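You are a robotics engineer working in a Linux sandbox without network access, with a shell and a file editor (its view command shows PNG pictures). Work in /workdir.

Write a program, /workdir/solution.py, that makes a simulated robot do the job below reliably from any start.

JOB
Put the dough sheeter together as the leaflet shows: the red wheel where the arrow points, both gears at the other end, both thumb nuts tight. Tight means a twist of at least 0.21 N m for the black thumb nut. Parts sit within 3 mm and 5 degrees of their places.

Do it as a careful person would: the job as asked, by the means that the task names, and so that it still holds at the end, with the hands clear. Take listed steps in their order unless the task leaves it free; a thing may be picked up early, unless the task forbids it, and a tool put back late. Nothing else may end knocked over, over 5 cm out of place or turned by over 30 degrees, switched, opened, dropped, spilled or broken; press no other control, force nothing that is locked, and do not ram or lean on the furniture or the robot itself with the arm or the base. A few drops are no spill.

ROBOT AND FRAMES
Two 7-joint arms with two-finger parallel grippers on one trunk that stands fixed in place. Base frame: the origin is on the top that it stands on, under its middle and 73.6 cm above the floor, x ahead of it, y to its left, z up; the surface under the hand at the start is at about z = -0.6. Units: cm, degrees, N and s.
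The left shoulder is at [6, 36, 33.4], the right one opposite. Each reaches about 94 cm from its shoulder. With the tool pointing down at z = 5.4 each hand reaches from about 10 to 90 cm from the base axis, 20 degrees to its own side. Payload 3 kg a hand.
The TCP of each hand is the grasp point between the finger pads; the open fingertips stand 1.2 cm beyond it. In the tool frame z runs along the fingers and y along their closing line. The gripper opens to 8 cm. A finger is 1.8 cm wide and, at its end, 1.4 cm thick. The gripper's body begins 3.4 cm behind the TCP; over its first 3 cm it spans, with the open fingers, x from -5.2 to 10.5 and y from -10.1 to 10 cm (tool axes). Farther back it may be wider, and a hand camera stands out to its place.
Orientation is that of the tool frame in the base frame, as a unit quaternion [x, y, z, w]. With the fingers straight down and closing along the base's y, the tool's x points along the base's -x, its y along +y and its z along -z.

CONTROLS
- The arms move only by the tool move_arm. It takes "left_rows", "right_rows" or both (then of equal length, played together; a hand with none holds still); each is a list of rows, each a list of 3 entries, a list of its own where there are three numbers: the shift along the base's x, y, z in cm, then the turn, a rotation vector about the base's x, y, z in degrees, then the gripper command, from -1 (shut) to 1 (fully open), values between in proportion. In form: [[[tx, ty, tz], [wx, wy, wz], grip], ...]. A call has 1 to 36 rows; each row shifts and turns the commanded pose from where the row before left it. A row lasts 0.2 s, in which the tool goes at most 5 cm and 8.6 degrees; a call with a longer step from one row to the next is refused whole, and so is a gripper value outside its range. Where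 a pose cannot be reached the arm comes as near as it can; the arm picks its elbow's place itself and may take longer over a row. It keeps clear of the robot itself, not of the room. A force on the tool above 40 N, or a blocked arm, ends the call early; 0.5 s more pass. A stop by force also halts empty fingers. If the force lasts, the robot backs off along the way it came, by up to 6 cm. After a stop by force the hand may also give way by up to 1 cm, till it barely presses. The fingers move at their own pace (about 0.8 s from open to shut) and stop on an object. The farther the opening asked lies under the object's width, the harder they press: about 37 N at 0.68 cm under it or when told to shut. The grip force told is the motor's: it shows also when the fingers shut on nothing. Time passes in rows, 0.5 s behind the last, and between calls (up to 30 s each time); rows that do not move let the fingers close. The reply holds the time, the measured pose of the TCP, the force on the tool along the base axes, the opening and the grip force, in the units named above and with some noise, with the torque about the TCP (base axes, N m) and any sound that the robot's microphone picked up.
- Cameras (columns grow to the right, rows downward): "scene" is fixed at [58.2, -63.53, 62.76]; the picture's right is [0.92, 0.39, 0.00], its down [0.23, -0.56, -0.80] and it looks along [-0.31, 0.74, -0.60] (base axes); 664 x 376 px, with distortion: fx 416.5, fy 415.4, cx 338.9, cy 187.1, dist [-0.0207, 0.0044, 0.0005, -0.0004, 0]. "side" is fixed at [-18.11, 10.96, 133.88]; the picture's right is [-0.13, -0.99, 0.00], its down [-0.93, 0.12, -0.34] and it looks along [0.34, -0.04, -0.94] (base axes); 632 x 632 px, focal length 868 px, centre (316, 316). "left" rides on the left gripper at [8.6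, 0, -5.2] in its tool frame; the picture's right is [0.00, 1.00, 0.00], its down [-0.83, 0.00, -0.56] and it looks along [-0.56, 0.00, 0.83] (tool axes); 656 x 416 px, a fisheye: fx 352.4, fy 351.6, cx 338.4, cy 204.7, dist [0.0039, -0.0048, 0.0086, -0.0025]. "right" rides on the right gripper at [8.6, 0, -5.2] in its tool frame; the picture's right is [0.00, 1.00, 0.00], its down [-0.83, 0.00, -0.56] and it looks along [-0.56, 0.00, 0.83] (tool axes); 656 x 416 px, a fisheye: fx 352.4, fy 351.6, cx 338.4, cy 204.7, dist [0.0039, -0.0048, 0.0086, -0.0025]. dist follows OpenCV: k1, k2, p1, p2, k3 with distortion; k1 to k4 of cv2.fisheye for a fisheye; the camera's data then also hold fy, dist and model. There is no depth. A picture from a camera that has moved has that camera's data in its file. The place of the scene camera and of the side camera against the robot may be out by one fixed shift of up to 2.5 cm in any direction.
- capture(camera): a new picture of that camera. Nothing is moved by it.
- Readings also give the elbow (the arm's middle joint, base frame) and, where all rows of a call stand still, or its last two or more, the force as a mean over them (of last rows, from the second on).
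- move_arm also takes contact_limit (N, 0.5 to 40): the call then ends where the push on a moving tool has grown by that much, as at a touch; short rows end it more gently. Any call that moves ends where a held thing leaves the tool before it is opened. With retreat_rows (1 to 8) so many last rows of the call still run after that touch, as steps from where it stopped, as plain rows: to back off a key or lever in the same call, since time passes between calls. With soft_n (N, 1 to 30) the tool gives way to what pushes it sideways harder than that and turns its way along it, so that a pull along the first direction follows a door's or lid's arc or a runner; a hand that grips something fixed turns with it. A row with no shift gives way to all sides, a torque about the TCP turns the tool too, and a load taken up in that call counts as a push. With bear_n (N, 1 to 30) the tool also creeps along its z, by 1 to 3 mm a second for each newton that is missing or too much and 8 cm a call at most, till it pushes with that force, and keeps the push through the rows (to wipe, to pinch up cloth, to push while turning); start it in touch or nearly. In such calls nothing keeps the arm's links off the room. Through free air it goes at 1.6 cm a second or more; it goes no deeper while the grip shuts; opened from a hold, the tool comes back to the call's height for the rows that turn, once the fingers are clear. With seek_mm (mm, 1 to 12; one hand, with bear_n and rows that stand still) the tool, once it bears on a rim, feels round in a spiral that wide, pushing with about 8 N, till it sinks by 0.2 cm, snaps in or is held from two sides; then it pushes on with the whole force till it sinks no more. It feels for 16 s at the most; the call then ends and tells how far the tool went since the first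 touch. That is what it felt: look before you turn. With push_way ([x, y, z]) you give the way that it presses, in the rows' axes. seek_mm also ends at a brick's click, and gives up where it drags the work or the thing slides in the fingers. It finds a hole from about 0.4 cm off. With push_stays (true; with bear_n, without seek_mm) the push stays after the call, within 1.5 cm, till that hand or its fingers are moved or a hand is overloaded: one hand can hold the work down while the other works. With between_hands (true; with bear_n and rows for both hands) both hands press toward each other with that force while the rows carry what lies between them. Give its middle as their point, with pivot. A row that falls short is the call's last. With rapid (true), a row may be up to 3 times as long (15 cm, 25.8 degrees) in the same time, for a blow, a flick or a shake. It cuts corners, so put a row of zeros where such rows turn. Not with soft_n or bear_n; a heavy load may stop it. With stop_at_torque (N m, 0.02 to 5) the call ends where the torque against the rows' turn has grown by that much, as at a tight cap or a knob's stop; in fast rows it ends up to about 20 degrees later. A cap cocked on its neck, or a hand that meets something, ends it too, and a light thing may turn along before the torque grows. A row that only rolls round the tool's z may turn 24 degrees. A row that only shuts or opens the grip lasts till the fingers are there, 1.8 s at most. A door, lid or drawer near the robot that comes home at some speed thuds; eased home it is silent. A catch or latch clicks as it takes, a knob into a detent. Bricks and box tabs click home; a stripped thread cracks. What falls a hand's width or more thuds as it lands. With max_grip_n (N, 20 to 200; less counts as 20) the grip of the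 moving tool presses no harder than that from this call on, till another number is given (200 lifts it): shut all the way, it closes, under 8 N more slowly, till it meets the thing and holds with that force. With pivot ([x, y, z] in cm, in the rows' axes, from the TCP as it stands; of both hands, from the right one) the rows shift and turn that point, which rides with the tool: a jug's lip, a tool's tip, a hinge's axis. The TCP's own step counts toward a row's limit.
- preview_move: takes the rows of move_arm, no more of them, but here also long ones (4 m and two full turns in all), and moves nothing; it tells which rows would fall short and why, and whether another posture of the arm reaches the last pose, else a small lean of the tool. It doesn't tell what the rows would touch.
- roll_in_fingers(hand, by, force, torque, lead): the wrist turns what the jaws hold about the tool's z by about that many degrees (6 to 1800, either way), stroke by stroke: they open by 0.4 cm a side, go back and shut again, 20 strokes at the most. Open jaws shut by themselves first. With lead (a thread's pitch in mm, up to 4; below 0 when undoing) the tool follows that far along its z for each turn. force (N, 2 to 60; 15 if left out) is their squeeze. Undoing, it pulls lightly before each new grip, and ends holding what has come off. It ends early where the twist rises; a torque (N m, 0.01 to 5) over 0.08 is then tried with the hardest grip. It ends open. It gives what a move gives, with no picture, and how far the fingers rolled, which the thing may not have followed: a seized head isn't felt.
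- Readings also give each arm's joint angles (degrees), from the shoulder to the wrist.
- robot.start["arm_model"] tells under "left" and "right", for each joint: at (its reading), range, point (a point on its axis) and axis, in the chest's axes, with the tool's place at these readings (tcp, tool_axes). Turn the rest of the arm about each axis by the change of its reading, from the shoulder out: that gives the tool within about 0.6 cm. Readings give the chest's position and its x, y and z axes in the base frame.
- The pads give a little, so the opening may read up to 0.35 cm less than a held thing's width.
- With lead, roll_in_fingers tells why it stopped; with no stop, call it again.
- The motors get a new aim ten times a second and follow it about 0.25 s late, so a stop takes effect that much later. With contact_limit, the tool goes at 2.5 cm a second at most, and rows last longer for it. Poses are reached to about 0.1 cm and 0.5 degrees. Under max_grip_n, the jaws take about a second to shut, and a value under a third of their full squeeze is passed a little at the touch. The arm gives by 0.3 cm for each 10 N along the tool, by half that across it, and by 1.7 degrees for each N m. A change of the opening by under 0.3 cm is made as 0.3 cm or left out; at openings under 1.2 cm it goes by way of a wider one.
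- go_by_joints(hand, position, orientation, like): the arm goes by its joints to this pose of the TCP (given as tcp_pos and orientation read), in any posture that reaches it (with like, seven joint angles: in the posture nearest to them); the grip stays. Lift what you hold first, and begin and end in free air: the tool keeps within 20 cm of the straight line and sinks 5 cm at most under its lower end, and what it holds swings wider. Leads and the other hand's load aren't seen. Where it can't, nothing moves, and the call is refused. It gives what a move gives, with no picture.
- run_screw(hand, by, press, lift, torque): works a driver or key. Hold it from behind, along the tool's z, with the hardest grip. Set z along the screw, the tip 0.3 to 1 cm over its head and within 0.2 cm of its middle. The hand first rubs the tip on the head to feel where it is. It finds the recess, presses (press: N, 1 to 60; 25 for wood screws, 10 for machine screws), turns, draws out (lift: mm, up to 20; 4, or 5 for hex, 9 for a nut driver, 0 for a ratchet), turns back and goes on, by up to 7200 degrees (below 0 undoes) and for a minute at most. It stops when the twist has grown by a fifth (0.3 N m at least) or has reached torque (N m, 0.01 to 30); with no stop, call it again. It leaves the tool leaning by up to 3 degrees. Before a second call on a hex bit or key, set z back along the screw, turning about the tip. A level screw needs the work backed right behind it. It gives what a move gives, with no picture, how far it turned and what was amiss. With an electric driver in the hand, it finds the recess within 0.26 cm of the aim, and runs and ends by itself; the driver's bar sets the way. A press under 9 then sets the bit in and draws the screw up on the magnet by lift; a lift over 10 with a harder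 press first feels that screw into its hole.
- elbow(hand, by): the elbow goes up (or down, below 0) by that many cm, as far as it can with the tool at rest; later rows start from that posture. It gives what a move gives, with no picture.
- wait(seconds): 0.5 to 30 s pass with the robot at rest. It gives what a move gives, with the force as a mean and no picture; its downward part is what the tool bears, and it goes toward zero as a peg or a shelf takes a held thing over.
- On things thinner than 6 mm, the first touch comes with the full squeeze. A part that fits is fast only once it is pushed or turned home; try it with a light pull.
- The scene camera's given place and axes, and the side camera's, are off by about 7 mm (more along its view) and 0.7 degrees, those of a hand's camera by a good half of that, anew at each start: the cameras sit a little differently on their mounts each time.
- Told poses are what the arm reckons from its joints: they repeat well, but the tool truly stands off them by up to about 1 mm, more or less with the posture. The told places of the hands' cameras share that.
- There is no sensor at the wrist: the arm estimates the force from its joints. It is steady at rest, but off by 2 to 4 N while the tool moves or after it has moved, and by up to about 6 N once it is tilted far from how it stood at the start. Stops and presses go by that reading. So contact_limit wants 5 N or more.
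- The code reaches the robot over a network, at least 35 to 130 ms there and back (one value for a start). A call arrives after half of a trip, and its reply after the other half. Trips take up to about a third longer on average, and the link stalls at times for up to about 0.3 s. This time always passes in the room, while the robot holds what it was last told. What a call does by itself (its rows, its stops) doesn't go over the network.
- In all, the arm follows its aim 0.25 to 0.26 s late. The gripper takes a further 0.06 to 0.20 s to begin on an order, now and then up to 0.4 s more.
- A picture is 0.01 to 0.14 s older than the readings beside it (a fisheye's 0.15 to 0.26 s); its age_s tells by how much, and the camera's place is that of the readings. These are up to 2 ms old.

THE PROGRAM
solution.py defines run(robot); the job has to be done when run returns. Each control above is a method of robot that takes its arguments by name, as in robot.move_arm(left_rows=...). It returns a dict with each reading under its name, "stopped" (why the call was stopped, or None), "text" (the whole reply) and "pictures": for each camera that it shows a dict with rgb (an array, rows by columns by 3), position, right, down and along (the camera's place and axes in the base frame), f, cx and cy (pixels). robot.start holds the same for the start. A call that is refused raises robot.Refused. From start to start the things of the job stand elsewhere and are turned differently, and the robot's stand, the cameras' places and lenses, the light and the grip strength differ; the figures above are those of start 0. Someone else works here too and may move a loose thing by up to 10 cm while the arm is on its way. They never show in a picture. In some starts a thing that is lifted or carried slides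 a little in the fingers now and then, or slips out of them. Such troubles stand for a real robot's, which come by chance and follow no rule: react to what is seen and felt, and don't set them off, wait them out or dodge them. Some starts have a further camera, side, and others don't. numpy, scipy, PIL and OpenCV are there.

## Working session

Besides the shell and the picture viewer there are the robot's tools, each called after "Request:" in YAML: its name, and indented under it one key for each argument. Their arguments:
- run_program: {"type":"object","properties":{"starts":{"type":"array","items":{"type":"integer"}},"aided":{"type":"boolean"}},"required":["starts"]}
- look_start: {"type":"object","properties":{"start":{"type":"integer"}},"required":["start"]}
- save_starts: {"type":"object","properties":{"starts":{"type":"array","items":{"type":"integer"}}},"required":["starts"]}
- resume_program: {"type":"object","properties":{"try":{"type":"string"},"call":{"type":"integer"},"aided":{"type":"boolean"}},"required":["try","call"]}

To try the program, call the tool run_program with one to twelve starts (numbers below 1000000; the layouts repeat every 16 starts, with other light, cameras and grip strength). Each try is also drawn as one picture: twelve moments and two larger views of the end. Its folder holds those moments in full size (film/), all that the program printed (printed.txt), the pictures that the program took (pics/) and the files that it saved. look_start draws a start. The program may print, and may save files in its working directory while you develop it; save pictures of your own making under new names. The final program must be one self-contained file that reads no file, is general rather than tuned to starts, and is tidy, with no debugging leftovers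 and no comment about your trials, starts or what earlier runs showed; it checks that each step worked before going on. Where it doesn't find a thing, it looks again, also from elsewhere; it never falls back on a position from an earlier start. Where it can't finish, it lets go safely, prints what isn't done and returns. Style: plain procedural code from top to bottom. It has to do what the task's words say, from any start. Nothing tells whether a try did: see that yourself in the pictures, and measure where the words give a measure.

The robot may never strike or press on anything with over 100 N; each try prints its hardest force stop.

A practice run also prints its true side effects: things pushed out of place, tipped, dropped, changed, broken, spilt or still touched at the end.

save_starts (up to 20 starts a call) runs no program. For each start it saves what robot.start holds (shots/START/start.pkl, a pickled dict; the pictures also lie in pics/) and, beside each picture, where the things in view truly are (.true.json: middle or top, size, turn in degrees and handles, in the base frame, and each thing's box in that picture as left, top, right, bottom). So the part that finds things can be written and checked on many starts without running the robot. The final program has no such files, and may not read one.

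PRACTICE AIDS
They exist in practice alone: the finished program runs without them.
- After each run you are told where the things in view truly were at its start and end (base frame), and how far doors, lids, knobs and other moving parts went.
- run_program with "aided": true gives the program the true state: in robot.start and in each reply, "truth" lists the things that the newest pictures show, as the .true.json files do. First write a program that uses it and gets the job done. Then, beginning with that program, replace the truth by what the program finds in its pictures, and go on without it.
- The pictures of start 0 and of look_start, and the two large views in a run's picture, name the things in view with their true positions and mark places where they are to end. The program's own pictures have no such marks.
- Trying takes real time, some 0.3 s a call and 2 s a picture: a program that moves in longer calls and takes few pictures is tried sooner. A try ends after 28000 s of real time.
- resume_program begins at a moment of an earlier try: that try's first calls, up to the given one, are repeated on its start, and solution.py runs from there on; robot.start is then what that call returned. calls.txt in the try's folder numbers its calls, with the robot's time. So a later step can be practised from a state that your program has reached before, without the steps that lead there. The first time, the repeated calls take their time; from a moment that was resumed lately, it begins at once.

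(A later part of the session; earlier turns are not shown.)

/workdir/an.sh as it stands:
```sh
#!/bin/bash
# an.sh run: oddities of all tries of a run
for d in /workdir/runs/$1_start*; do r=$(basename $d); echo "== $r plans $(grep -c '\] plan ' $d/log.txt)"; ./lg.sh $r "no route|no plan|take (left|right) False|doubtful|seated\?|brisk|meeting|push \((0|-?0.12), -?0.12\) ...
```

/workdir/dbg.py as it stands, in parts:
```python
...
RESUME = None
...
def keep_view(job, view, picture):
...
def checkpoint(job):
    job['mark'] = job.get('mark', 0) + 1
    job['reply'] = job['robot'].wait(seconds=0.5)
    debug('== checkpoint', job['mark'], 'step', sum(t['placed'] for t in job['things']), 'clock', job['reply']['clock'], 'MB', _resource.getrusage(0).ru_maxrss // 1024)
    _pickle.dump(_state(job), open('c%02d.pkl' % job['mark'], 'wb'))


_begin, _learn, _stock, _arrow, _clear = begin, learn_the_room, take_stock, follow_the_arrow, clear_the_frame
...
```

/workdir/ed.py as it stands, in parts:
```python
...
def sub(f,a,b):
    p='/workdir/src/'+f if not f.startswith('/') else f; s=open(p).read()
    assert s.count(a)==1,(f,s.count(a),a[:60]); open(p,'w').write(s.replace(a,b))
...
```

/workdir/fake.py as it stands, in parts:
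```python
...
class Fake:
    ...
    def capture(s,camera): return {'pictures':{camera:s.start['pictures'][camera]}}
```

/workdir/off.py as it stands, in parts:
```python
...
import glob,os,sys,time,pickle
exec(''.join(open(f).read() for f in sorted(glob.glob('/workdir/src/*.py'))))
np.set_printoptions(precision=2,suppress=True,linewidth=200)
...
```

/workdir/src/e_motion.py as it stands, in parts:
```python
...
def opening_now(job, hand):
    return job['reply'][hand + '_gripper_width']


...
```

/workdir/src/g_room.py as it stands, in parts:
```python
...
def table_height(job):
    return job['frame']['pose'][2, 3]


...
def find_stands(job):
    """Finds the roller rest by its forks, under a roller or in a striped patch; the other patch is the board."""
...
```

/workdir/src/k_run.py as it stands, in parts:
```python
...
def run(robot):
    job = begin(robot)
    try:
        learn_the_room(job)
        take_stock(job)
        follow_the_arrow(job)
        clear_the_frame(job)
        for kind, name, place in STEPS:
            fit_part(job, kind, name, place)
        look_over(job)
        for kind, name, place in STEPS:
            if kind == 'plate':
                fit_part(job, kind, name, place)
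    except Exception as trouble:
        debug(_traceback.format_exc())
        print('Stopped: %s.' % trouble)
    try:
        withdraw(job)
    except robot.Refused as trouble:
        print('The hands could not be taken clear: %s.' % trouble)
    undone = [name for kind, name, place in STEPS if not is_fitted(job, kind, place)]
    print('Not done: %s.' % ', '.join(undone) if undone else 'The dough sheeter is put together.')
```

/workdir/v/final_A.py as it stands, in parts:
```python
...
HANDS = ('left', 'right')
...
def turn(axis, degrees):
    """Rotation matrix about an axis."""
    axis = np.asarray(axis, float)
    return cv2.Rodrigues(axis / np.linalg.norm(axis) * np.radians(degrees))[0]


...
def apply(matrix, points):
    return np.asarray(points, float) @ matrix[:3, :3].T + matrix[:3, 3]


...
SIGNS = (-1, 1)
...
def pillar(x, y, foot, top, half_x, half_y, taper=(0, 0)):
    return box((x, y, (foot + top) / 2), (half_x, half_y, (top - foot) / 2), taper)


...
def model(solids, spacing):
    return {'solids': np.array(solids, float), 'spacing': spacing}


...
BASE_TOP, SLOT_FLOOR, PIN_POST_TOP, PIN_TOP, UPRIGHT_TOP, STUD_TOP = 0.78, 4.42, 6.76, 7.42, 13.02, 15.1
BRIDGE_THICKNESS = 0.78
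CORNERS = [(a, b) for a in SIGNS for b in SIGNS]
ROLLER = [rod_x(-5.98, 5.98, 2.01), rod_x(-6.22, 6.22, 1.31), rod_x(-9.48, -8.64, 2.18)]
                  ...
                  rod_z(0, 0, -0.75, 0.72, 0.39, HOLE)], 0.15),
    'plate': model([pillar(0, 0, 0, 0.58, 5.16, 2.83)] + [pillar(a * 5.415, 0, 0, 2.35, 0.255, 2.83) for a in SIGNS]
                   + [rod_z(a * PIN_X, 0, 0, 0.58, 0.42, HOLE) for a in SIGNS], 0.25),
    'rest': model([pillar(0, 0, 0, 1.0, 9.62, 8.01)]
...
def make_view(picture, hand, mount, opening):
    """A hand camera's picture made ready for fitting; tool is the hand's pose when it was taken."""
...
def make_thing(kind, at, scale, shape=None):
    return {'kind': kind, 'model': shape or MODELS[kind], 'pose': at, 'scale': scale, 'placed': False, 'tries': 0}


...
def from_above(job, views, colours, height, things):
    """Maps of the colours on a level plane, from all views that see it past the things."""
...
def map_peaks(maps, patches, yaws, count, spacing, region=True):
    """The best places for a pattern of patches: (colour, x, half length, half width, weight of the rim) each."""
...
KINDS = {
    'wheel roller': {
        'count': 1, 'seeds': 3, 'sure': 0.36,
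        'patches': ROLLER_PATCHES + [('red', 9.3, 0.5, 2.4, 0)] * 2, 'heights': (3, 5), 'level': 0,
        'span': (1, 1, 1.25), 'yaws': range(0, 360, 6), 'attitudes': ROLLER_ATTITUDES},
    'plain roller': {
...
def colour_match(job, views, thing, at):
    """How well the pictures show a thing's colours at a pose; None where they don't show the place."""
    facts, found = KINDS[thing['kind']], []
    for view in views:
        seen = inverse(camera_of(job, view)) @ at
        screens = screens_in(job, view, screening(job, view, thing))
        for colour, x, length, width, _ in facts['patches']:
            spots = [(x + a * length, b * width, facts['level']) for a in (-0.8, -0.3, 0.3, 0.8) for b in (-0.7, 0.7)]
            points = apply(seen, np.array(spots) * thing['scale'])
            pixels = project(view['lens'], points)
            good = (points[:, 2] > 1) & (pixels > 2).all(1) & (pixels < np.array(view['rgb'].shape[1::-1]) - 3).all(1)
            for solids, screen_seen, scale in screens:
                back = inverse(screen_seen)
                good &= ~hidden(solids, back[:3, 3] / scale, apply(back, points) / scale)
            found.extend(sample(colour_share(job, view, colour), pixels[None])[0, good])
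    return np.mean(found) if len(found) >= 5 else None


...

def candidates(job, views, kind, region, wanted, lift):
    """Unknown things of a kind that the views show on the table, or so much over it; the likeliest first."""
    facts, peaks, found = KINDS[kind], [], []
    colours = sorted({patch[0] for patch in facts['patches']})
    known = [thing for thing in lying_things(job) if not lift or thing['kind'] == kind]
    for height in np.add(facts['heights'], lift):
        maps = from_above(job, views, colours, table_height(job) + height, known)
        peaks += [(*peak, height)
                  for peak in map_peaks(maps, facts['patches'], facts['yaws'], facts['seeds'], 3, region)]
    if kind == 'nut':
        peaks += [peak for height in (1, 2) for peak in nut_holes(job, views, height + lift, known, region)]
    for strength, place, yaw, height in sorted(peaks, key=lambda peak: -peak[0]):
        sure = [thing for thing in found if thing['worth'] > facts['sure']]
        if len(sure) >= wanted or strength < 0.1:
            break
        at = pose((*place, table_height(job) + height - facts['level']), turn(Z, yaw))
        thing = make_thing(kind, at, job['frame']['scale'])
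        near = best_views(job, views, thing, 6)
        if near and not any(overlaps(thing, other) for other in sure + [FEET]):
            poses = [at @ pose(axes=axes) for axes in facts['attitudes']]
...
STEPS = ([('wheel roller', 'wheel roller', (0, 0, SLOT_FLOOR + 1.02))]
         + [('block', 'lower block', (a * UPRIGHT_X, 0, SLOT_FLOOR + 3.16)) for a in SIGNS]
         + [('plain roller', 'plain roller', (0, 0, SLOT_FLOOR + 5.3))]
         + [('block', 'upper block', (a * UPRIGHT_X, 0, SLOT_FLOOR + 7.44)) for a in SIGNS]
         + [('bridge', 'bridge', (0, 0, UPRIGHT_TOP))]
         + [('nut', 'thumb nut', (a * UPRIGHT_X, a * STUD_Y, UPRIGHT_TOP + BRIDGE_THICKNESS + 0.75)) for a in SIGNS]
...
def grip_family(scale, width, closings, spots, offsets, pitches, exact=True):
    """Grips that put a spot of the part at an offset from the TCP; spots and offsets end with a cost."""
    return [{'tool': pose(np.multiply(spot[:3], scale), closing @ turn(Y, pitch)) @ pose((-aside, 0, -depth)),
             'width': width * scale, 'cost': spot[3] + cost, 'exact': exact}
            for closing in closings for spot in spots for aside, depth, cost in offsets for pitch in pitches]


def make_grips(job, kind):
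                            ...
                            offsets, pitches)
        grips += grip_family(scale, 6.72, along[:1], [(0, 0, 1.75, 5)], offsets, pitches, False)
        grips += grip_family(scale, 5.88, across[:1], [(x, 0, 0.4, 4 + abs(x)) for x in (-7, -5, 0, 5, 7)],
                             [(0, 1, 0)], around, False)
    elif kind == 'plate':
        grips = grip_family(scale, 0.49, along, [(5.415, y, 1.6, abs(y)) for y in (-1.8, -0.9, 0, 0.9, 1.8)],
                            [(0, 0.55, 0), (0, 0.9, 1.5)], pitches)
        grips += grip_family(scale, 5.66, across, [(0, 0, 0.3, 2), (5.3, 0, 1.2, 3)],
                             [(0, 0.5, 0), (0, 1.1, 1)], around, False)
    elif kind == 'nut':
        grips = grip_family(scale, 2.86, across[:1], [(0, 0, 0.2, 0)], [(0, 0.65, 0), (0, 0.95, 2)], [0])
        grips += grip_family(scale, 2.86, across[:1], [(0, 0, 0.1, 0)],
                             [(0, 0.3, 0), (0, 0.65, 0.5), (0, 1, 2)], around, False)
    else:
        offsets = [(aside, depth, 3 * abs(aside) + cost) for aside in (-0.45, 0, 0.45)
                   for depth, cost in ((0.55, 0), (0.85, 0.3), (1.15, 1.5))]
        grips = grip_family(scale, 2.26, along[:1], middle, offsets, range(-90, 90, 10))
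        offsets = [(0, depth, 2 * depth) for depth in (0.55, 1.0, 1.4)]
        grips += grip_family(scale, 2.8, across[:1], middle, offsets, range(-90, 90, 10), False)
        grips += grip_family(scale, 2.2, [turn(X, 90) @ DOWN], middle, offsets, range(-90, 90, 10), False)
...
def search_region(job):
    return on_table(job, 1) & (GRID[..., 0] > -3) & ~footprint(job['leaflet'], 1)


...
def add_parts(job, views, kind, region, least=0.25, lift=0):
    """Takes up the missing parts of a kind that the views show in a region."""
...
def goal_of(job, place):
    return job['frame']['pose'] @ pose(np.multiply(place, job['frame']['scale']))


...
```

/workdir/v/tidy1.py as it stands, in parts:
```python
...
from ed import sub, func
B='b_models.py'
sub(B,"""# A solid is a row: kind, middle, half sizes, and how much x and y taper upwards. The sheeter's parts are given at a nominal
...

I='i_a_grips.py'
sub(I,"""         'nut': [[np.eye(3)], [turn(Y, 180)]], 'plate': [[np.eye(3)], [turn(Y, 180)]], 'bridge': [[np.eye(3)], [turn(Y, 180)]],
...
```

View /workdir/v/a.png

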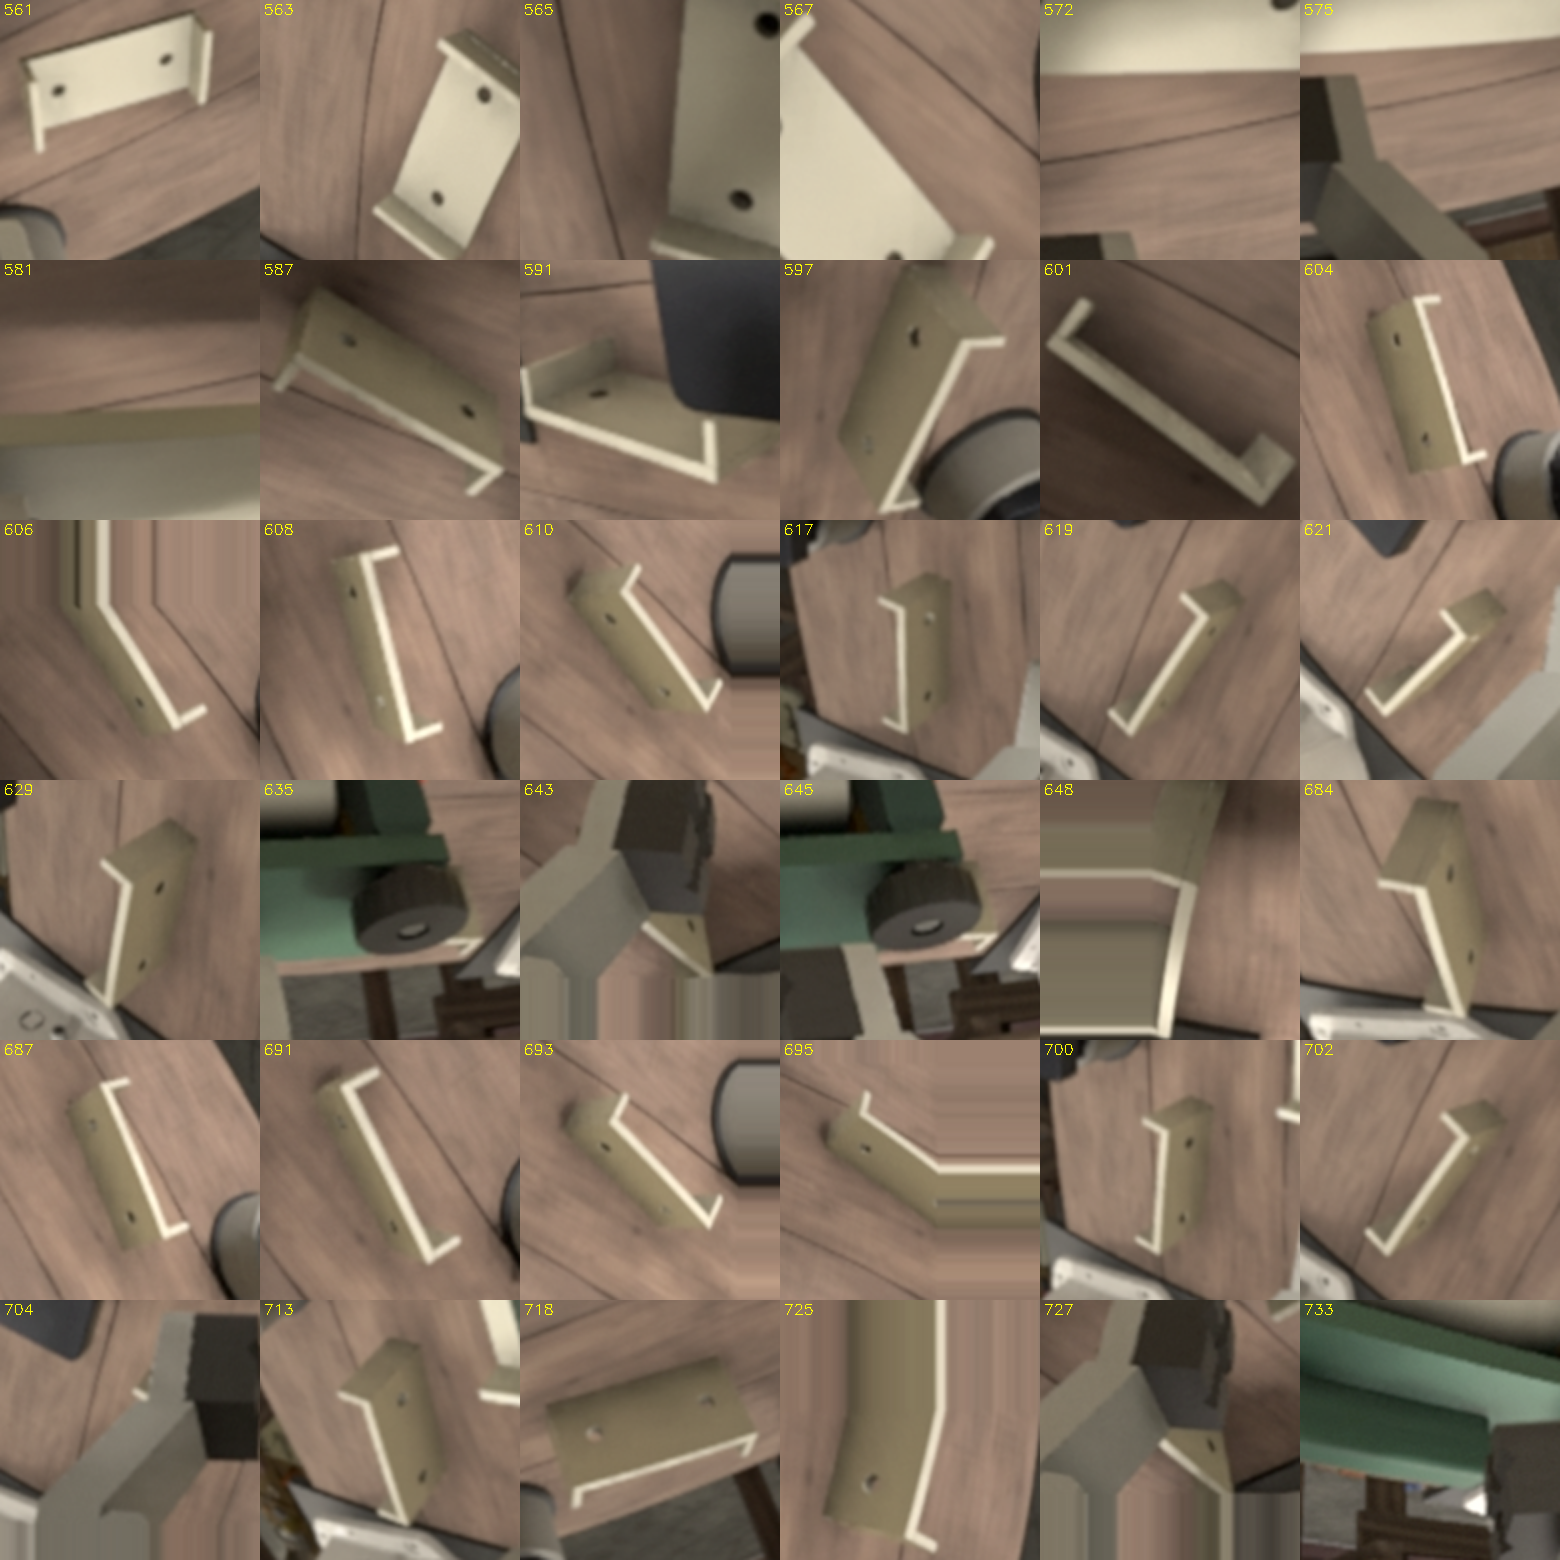

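```bash
cd /workdir; cp -r src src_ctx12; cat ed.py; cat > e10.py <<'EOF'
from ed import *
sub('h_parts', '''            points = apply(seen, np.array(spots) * thing['scale'])
''', '''            if thing['kind'] == 'plate' and abs(at[2, 1]) > 0.9:
                spots = [(a * length, np.copysign(PLATE_HALF_WIDTH, at[2, 1]), 0.3) for a in np.linspace(-1, 1, 8)]
            points = apply(seen, np.array(spots) * thing['scale'])
''')
sub('h_parts', '''def candidates(job''', '''def plate_rims(job, views, ground, known, region):
    """Seeds for plates that stand on a long edge: their sides are in the shade, and only the upper rim is white."""
    half = PLATE_HALF_WIDTH * job['frame']['scale']
    maps = from_above(job, views, ['white'], table_height(job) + ground + 2 * half, known)
    return [(*peak, ground + half + KINDS['plate']['level'])
            for peak in map_peaks(maps, [('white', 0, 5.5, 0.3, 1)], range(0, 180, 3), 3, 3, region)]


def candidates(job''')
sub('h_parts', '''    for strength, place, yaw, height in sorted(''', '''    if kind == 'plate':
        peaks += [peak for ground in (0, 0.9) for peak in plate_rims(job, views, ground + lift, known, region)]
    for strength, place, yaw, height in sorted(''')
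sub('b_models', "BRIDGE_THICKNESS = 0.78\n", "BRIDGE_THICKNESS, PLATE_HALF_WIDTH = 0.78, 2.83\n")
sub('b_models', """    'plate': model([pillar(0, 0, 0, 0.58, 5.16, 2.83)] + [pillar(a * 5.415, 0, 0, 2.35, 0.255, 2.83) for a in SIGNS]
""", """    'plate': model([pillar(0, 0, 0, 0.58, 5.16, PLATE_HALF_WIDTH)]
                   + [pillar(a * 5.415, 0, 0, 2.35, 0.255, PLATE_HALF_WIDTH) for a in SIGNS]
""")
sub('i_a_grips', '''                             [(0, 0.5, 0), (0, 1.1, 1)], around, False)
''', '''                             [(0, 0.5, 0), (0, 1.1, 1)], around, False)
        grips += grip_family(scale, 0.58, [turn(X, -90) @ closing for closing in across],
                             [(x, 2, 0.29, 4 + abs(x)) for x in (-2, 0, 2)], [(0, 0.55, 0)], pitches, False)
''')
EOF
python3 e10.py; cat > x_edge.py <<'EOF'


def take_stock(job):
    if RESUME:
        return
    views = job['views']
    _arrow(job)
    job['views'] = views
    for kind, name, place in STEPS[:-1]:
        thing = make_thing(kind, goal_of(job, place), job['frame']['scale'])
        thing['placed'] = thing['tight'] = True
        job['things'].append(thing)
    add_parts(job, job['views'], 'plate', search_region(job))
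    find_stands(job)
    checkpoint(job)
EOF
sed -n '/^def find_stands/,$p' src/g_room.py; ./build.sh x_edge.py; tail -3 runs/037_start63/calls.txt
```

```text
import sys
def sub(f,a,b):
    p='/workdir/src/'+f if not f.startswith('/') else f; s=open(p).read()
    assert s.count(a)==1,(f,s.count(a),a[:60]); open(p,'w').write(s.replace(a,b))
def func(f,name,new):
    """replaces a top-level function"""
    import re
    p='/workdir/src/'+f; s=open(p).read()
    m=re.search(r'^def %s\(.*?(?=\n\n\n|\Z)'%name,s,re.S|re.M); assert m,name
    tail='\n' if m.end()==len(s) else ''
    if new.strip(): s=s[:m.start()]+new.strip('\n')+tail+s[m.end():]
    else: s=s[:m.start()]+s[m.end()+3:]
    open(p,'w').write(s)
def find_stands(job):
    """Finds the roller rest by its forks, under a roller or in a striped patch; the other patch is the board."""
    stripes = stripe_map(job)
    filled, region, seeds = stripes.copy(), on_table(job, 0) & ~footprint(job['frame'], 0), []
    for thing in job['things']:
        if thing['kind'] in KINDS and thing_points(thing)[:, 2].min() > table_height(job) + 0.6:
            filled[footprint(thing, 0.5) & (stripes < 0.6)] = 0.6
            if 'roller' in thing['kind']:
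                under = pose((*thing['pose'][:2, 3], table_height(job)), turn(Z, heading(thing['pose'][:3, 0])))
                seeds += [under @ pose((0, a * 4.56, 0)) for a in SIGNS]
    at, half = striped_patch(job, filled, region)
    taken = footprint(make_thing('board', at, 1.0, parts_board(*half)), 1)
    seeds += [at, striped_patch(job, filled, region & ~taken)[0]]
    rest, fits = make_thing('rest', at, job['frame']['scale']), []
    for rest['pose'] in seeds:
        views = best_views(job, job['views'], rest, 6)
        poses = [rest['pose'] @ pose(axes=turn(Z, quarter + off)) for quarter in (0, 90) for off in range(-9, 10, 3)]
        guess, = best_poses(job, views[:4], rest, poses, (3, 3, 0), 1)
        fits.append(fit_thing(job, views, rest, guess, (1, 1, 0.1, 0.1, 0.1, 3)))
    rest['pose'] = max(fits, key=lambda fit: fit[1])[0]
    at, half = striped_patch(job, filled, region & ~footprint(rest, 1))
    boards = [make_thing('board', at @ pose(axes=turn(Z, 90 * quarter)), 1.0,
                         parts_board(*np.maximum(np.roll(half, quarter) + (0.6, -0.1), 10))) for quarter in range(4)]

    def stripes_on_rails(board):
        points = thing_points(board)
        cells = (points[points[:, 2] > table_height(job) + 1.5, :2] - GRID[0, 0]) / CELL
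        return sample(stripes, cells[None, :, ::-1]).mean()

    job['things'] += [rest, min(boards, key=stripes_on_rails)]
built 2762
676 1556.1 s go_by_joints
677 1556.2 s capture
678 1590.7 s go_by_jointsTraceback (most recent call last):
  File "/workdir/e10.py", line 2, in <module>
    sub('h_parts', '''            points = apply(seen, np.array(spots) * thing['scale'])
    ~~~^^^^^^^^^^^^^^^^^^^^^^^^^^^^^^^^^^^^^^^^^^^^^^^^^^^^^^^^^^^^^^^^^^^^^^^^^^^^^^^^^
    ''', '''            if thing['kind'] == 'plate' and abs(at[2, 1]) > 0.9:
    ^^^^^^^^^^^^^^^^^^^^^^^^^^^^^^^^^^^^^^^^^^^^^^^^^^^^^^^^^^^^^^^^^^^^^^^^
                    spots = [(a * length, np.copysign(PLATE_HALF_WIDTH, at[2, 1]), 0.3) for a in np.linspace(-1, 1, 8)]
                    ^^^^^^^^^^^^^^^^^^^^^^^^^^^^^^^^^^^^^^^^^^^^^^^^^^^^^^^^^^^^^^^^^^^^^^^^^^^^^^^^^^^^^^^^^^^^^^^^^^^
                points = apply(seen, np.array(spots) * thing['scale'])
                ^^^^^^^^^^^^^^^^^^^^^^^^^^^^^^^^^^^^^^^^^^^^^^^^^^^^^^
    ''')
    ^^^^
  File "/workdir/ed.py", line 3, in sub
    p='/workdir/src/'+f if not f.startswith('/') else f; s=open(p).read()
                                                           ~~~~^^^
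FileNotFoundError: [Errno 2] No such file or directory: '/workdir/src/h_parts'
```

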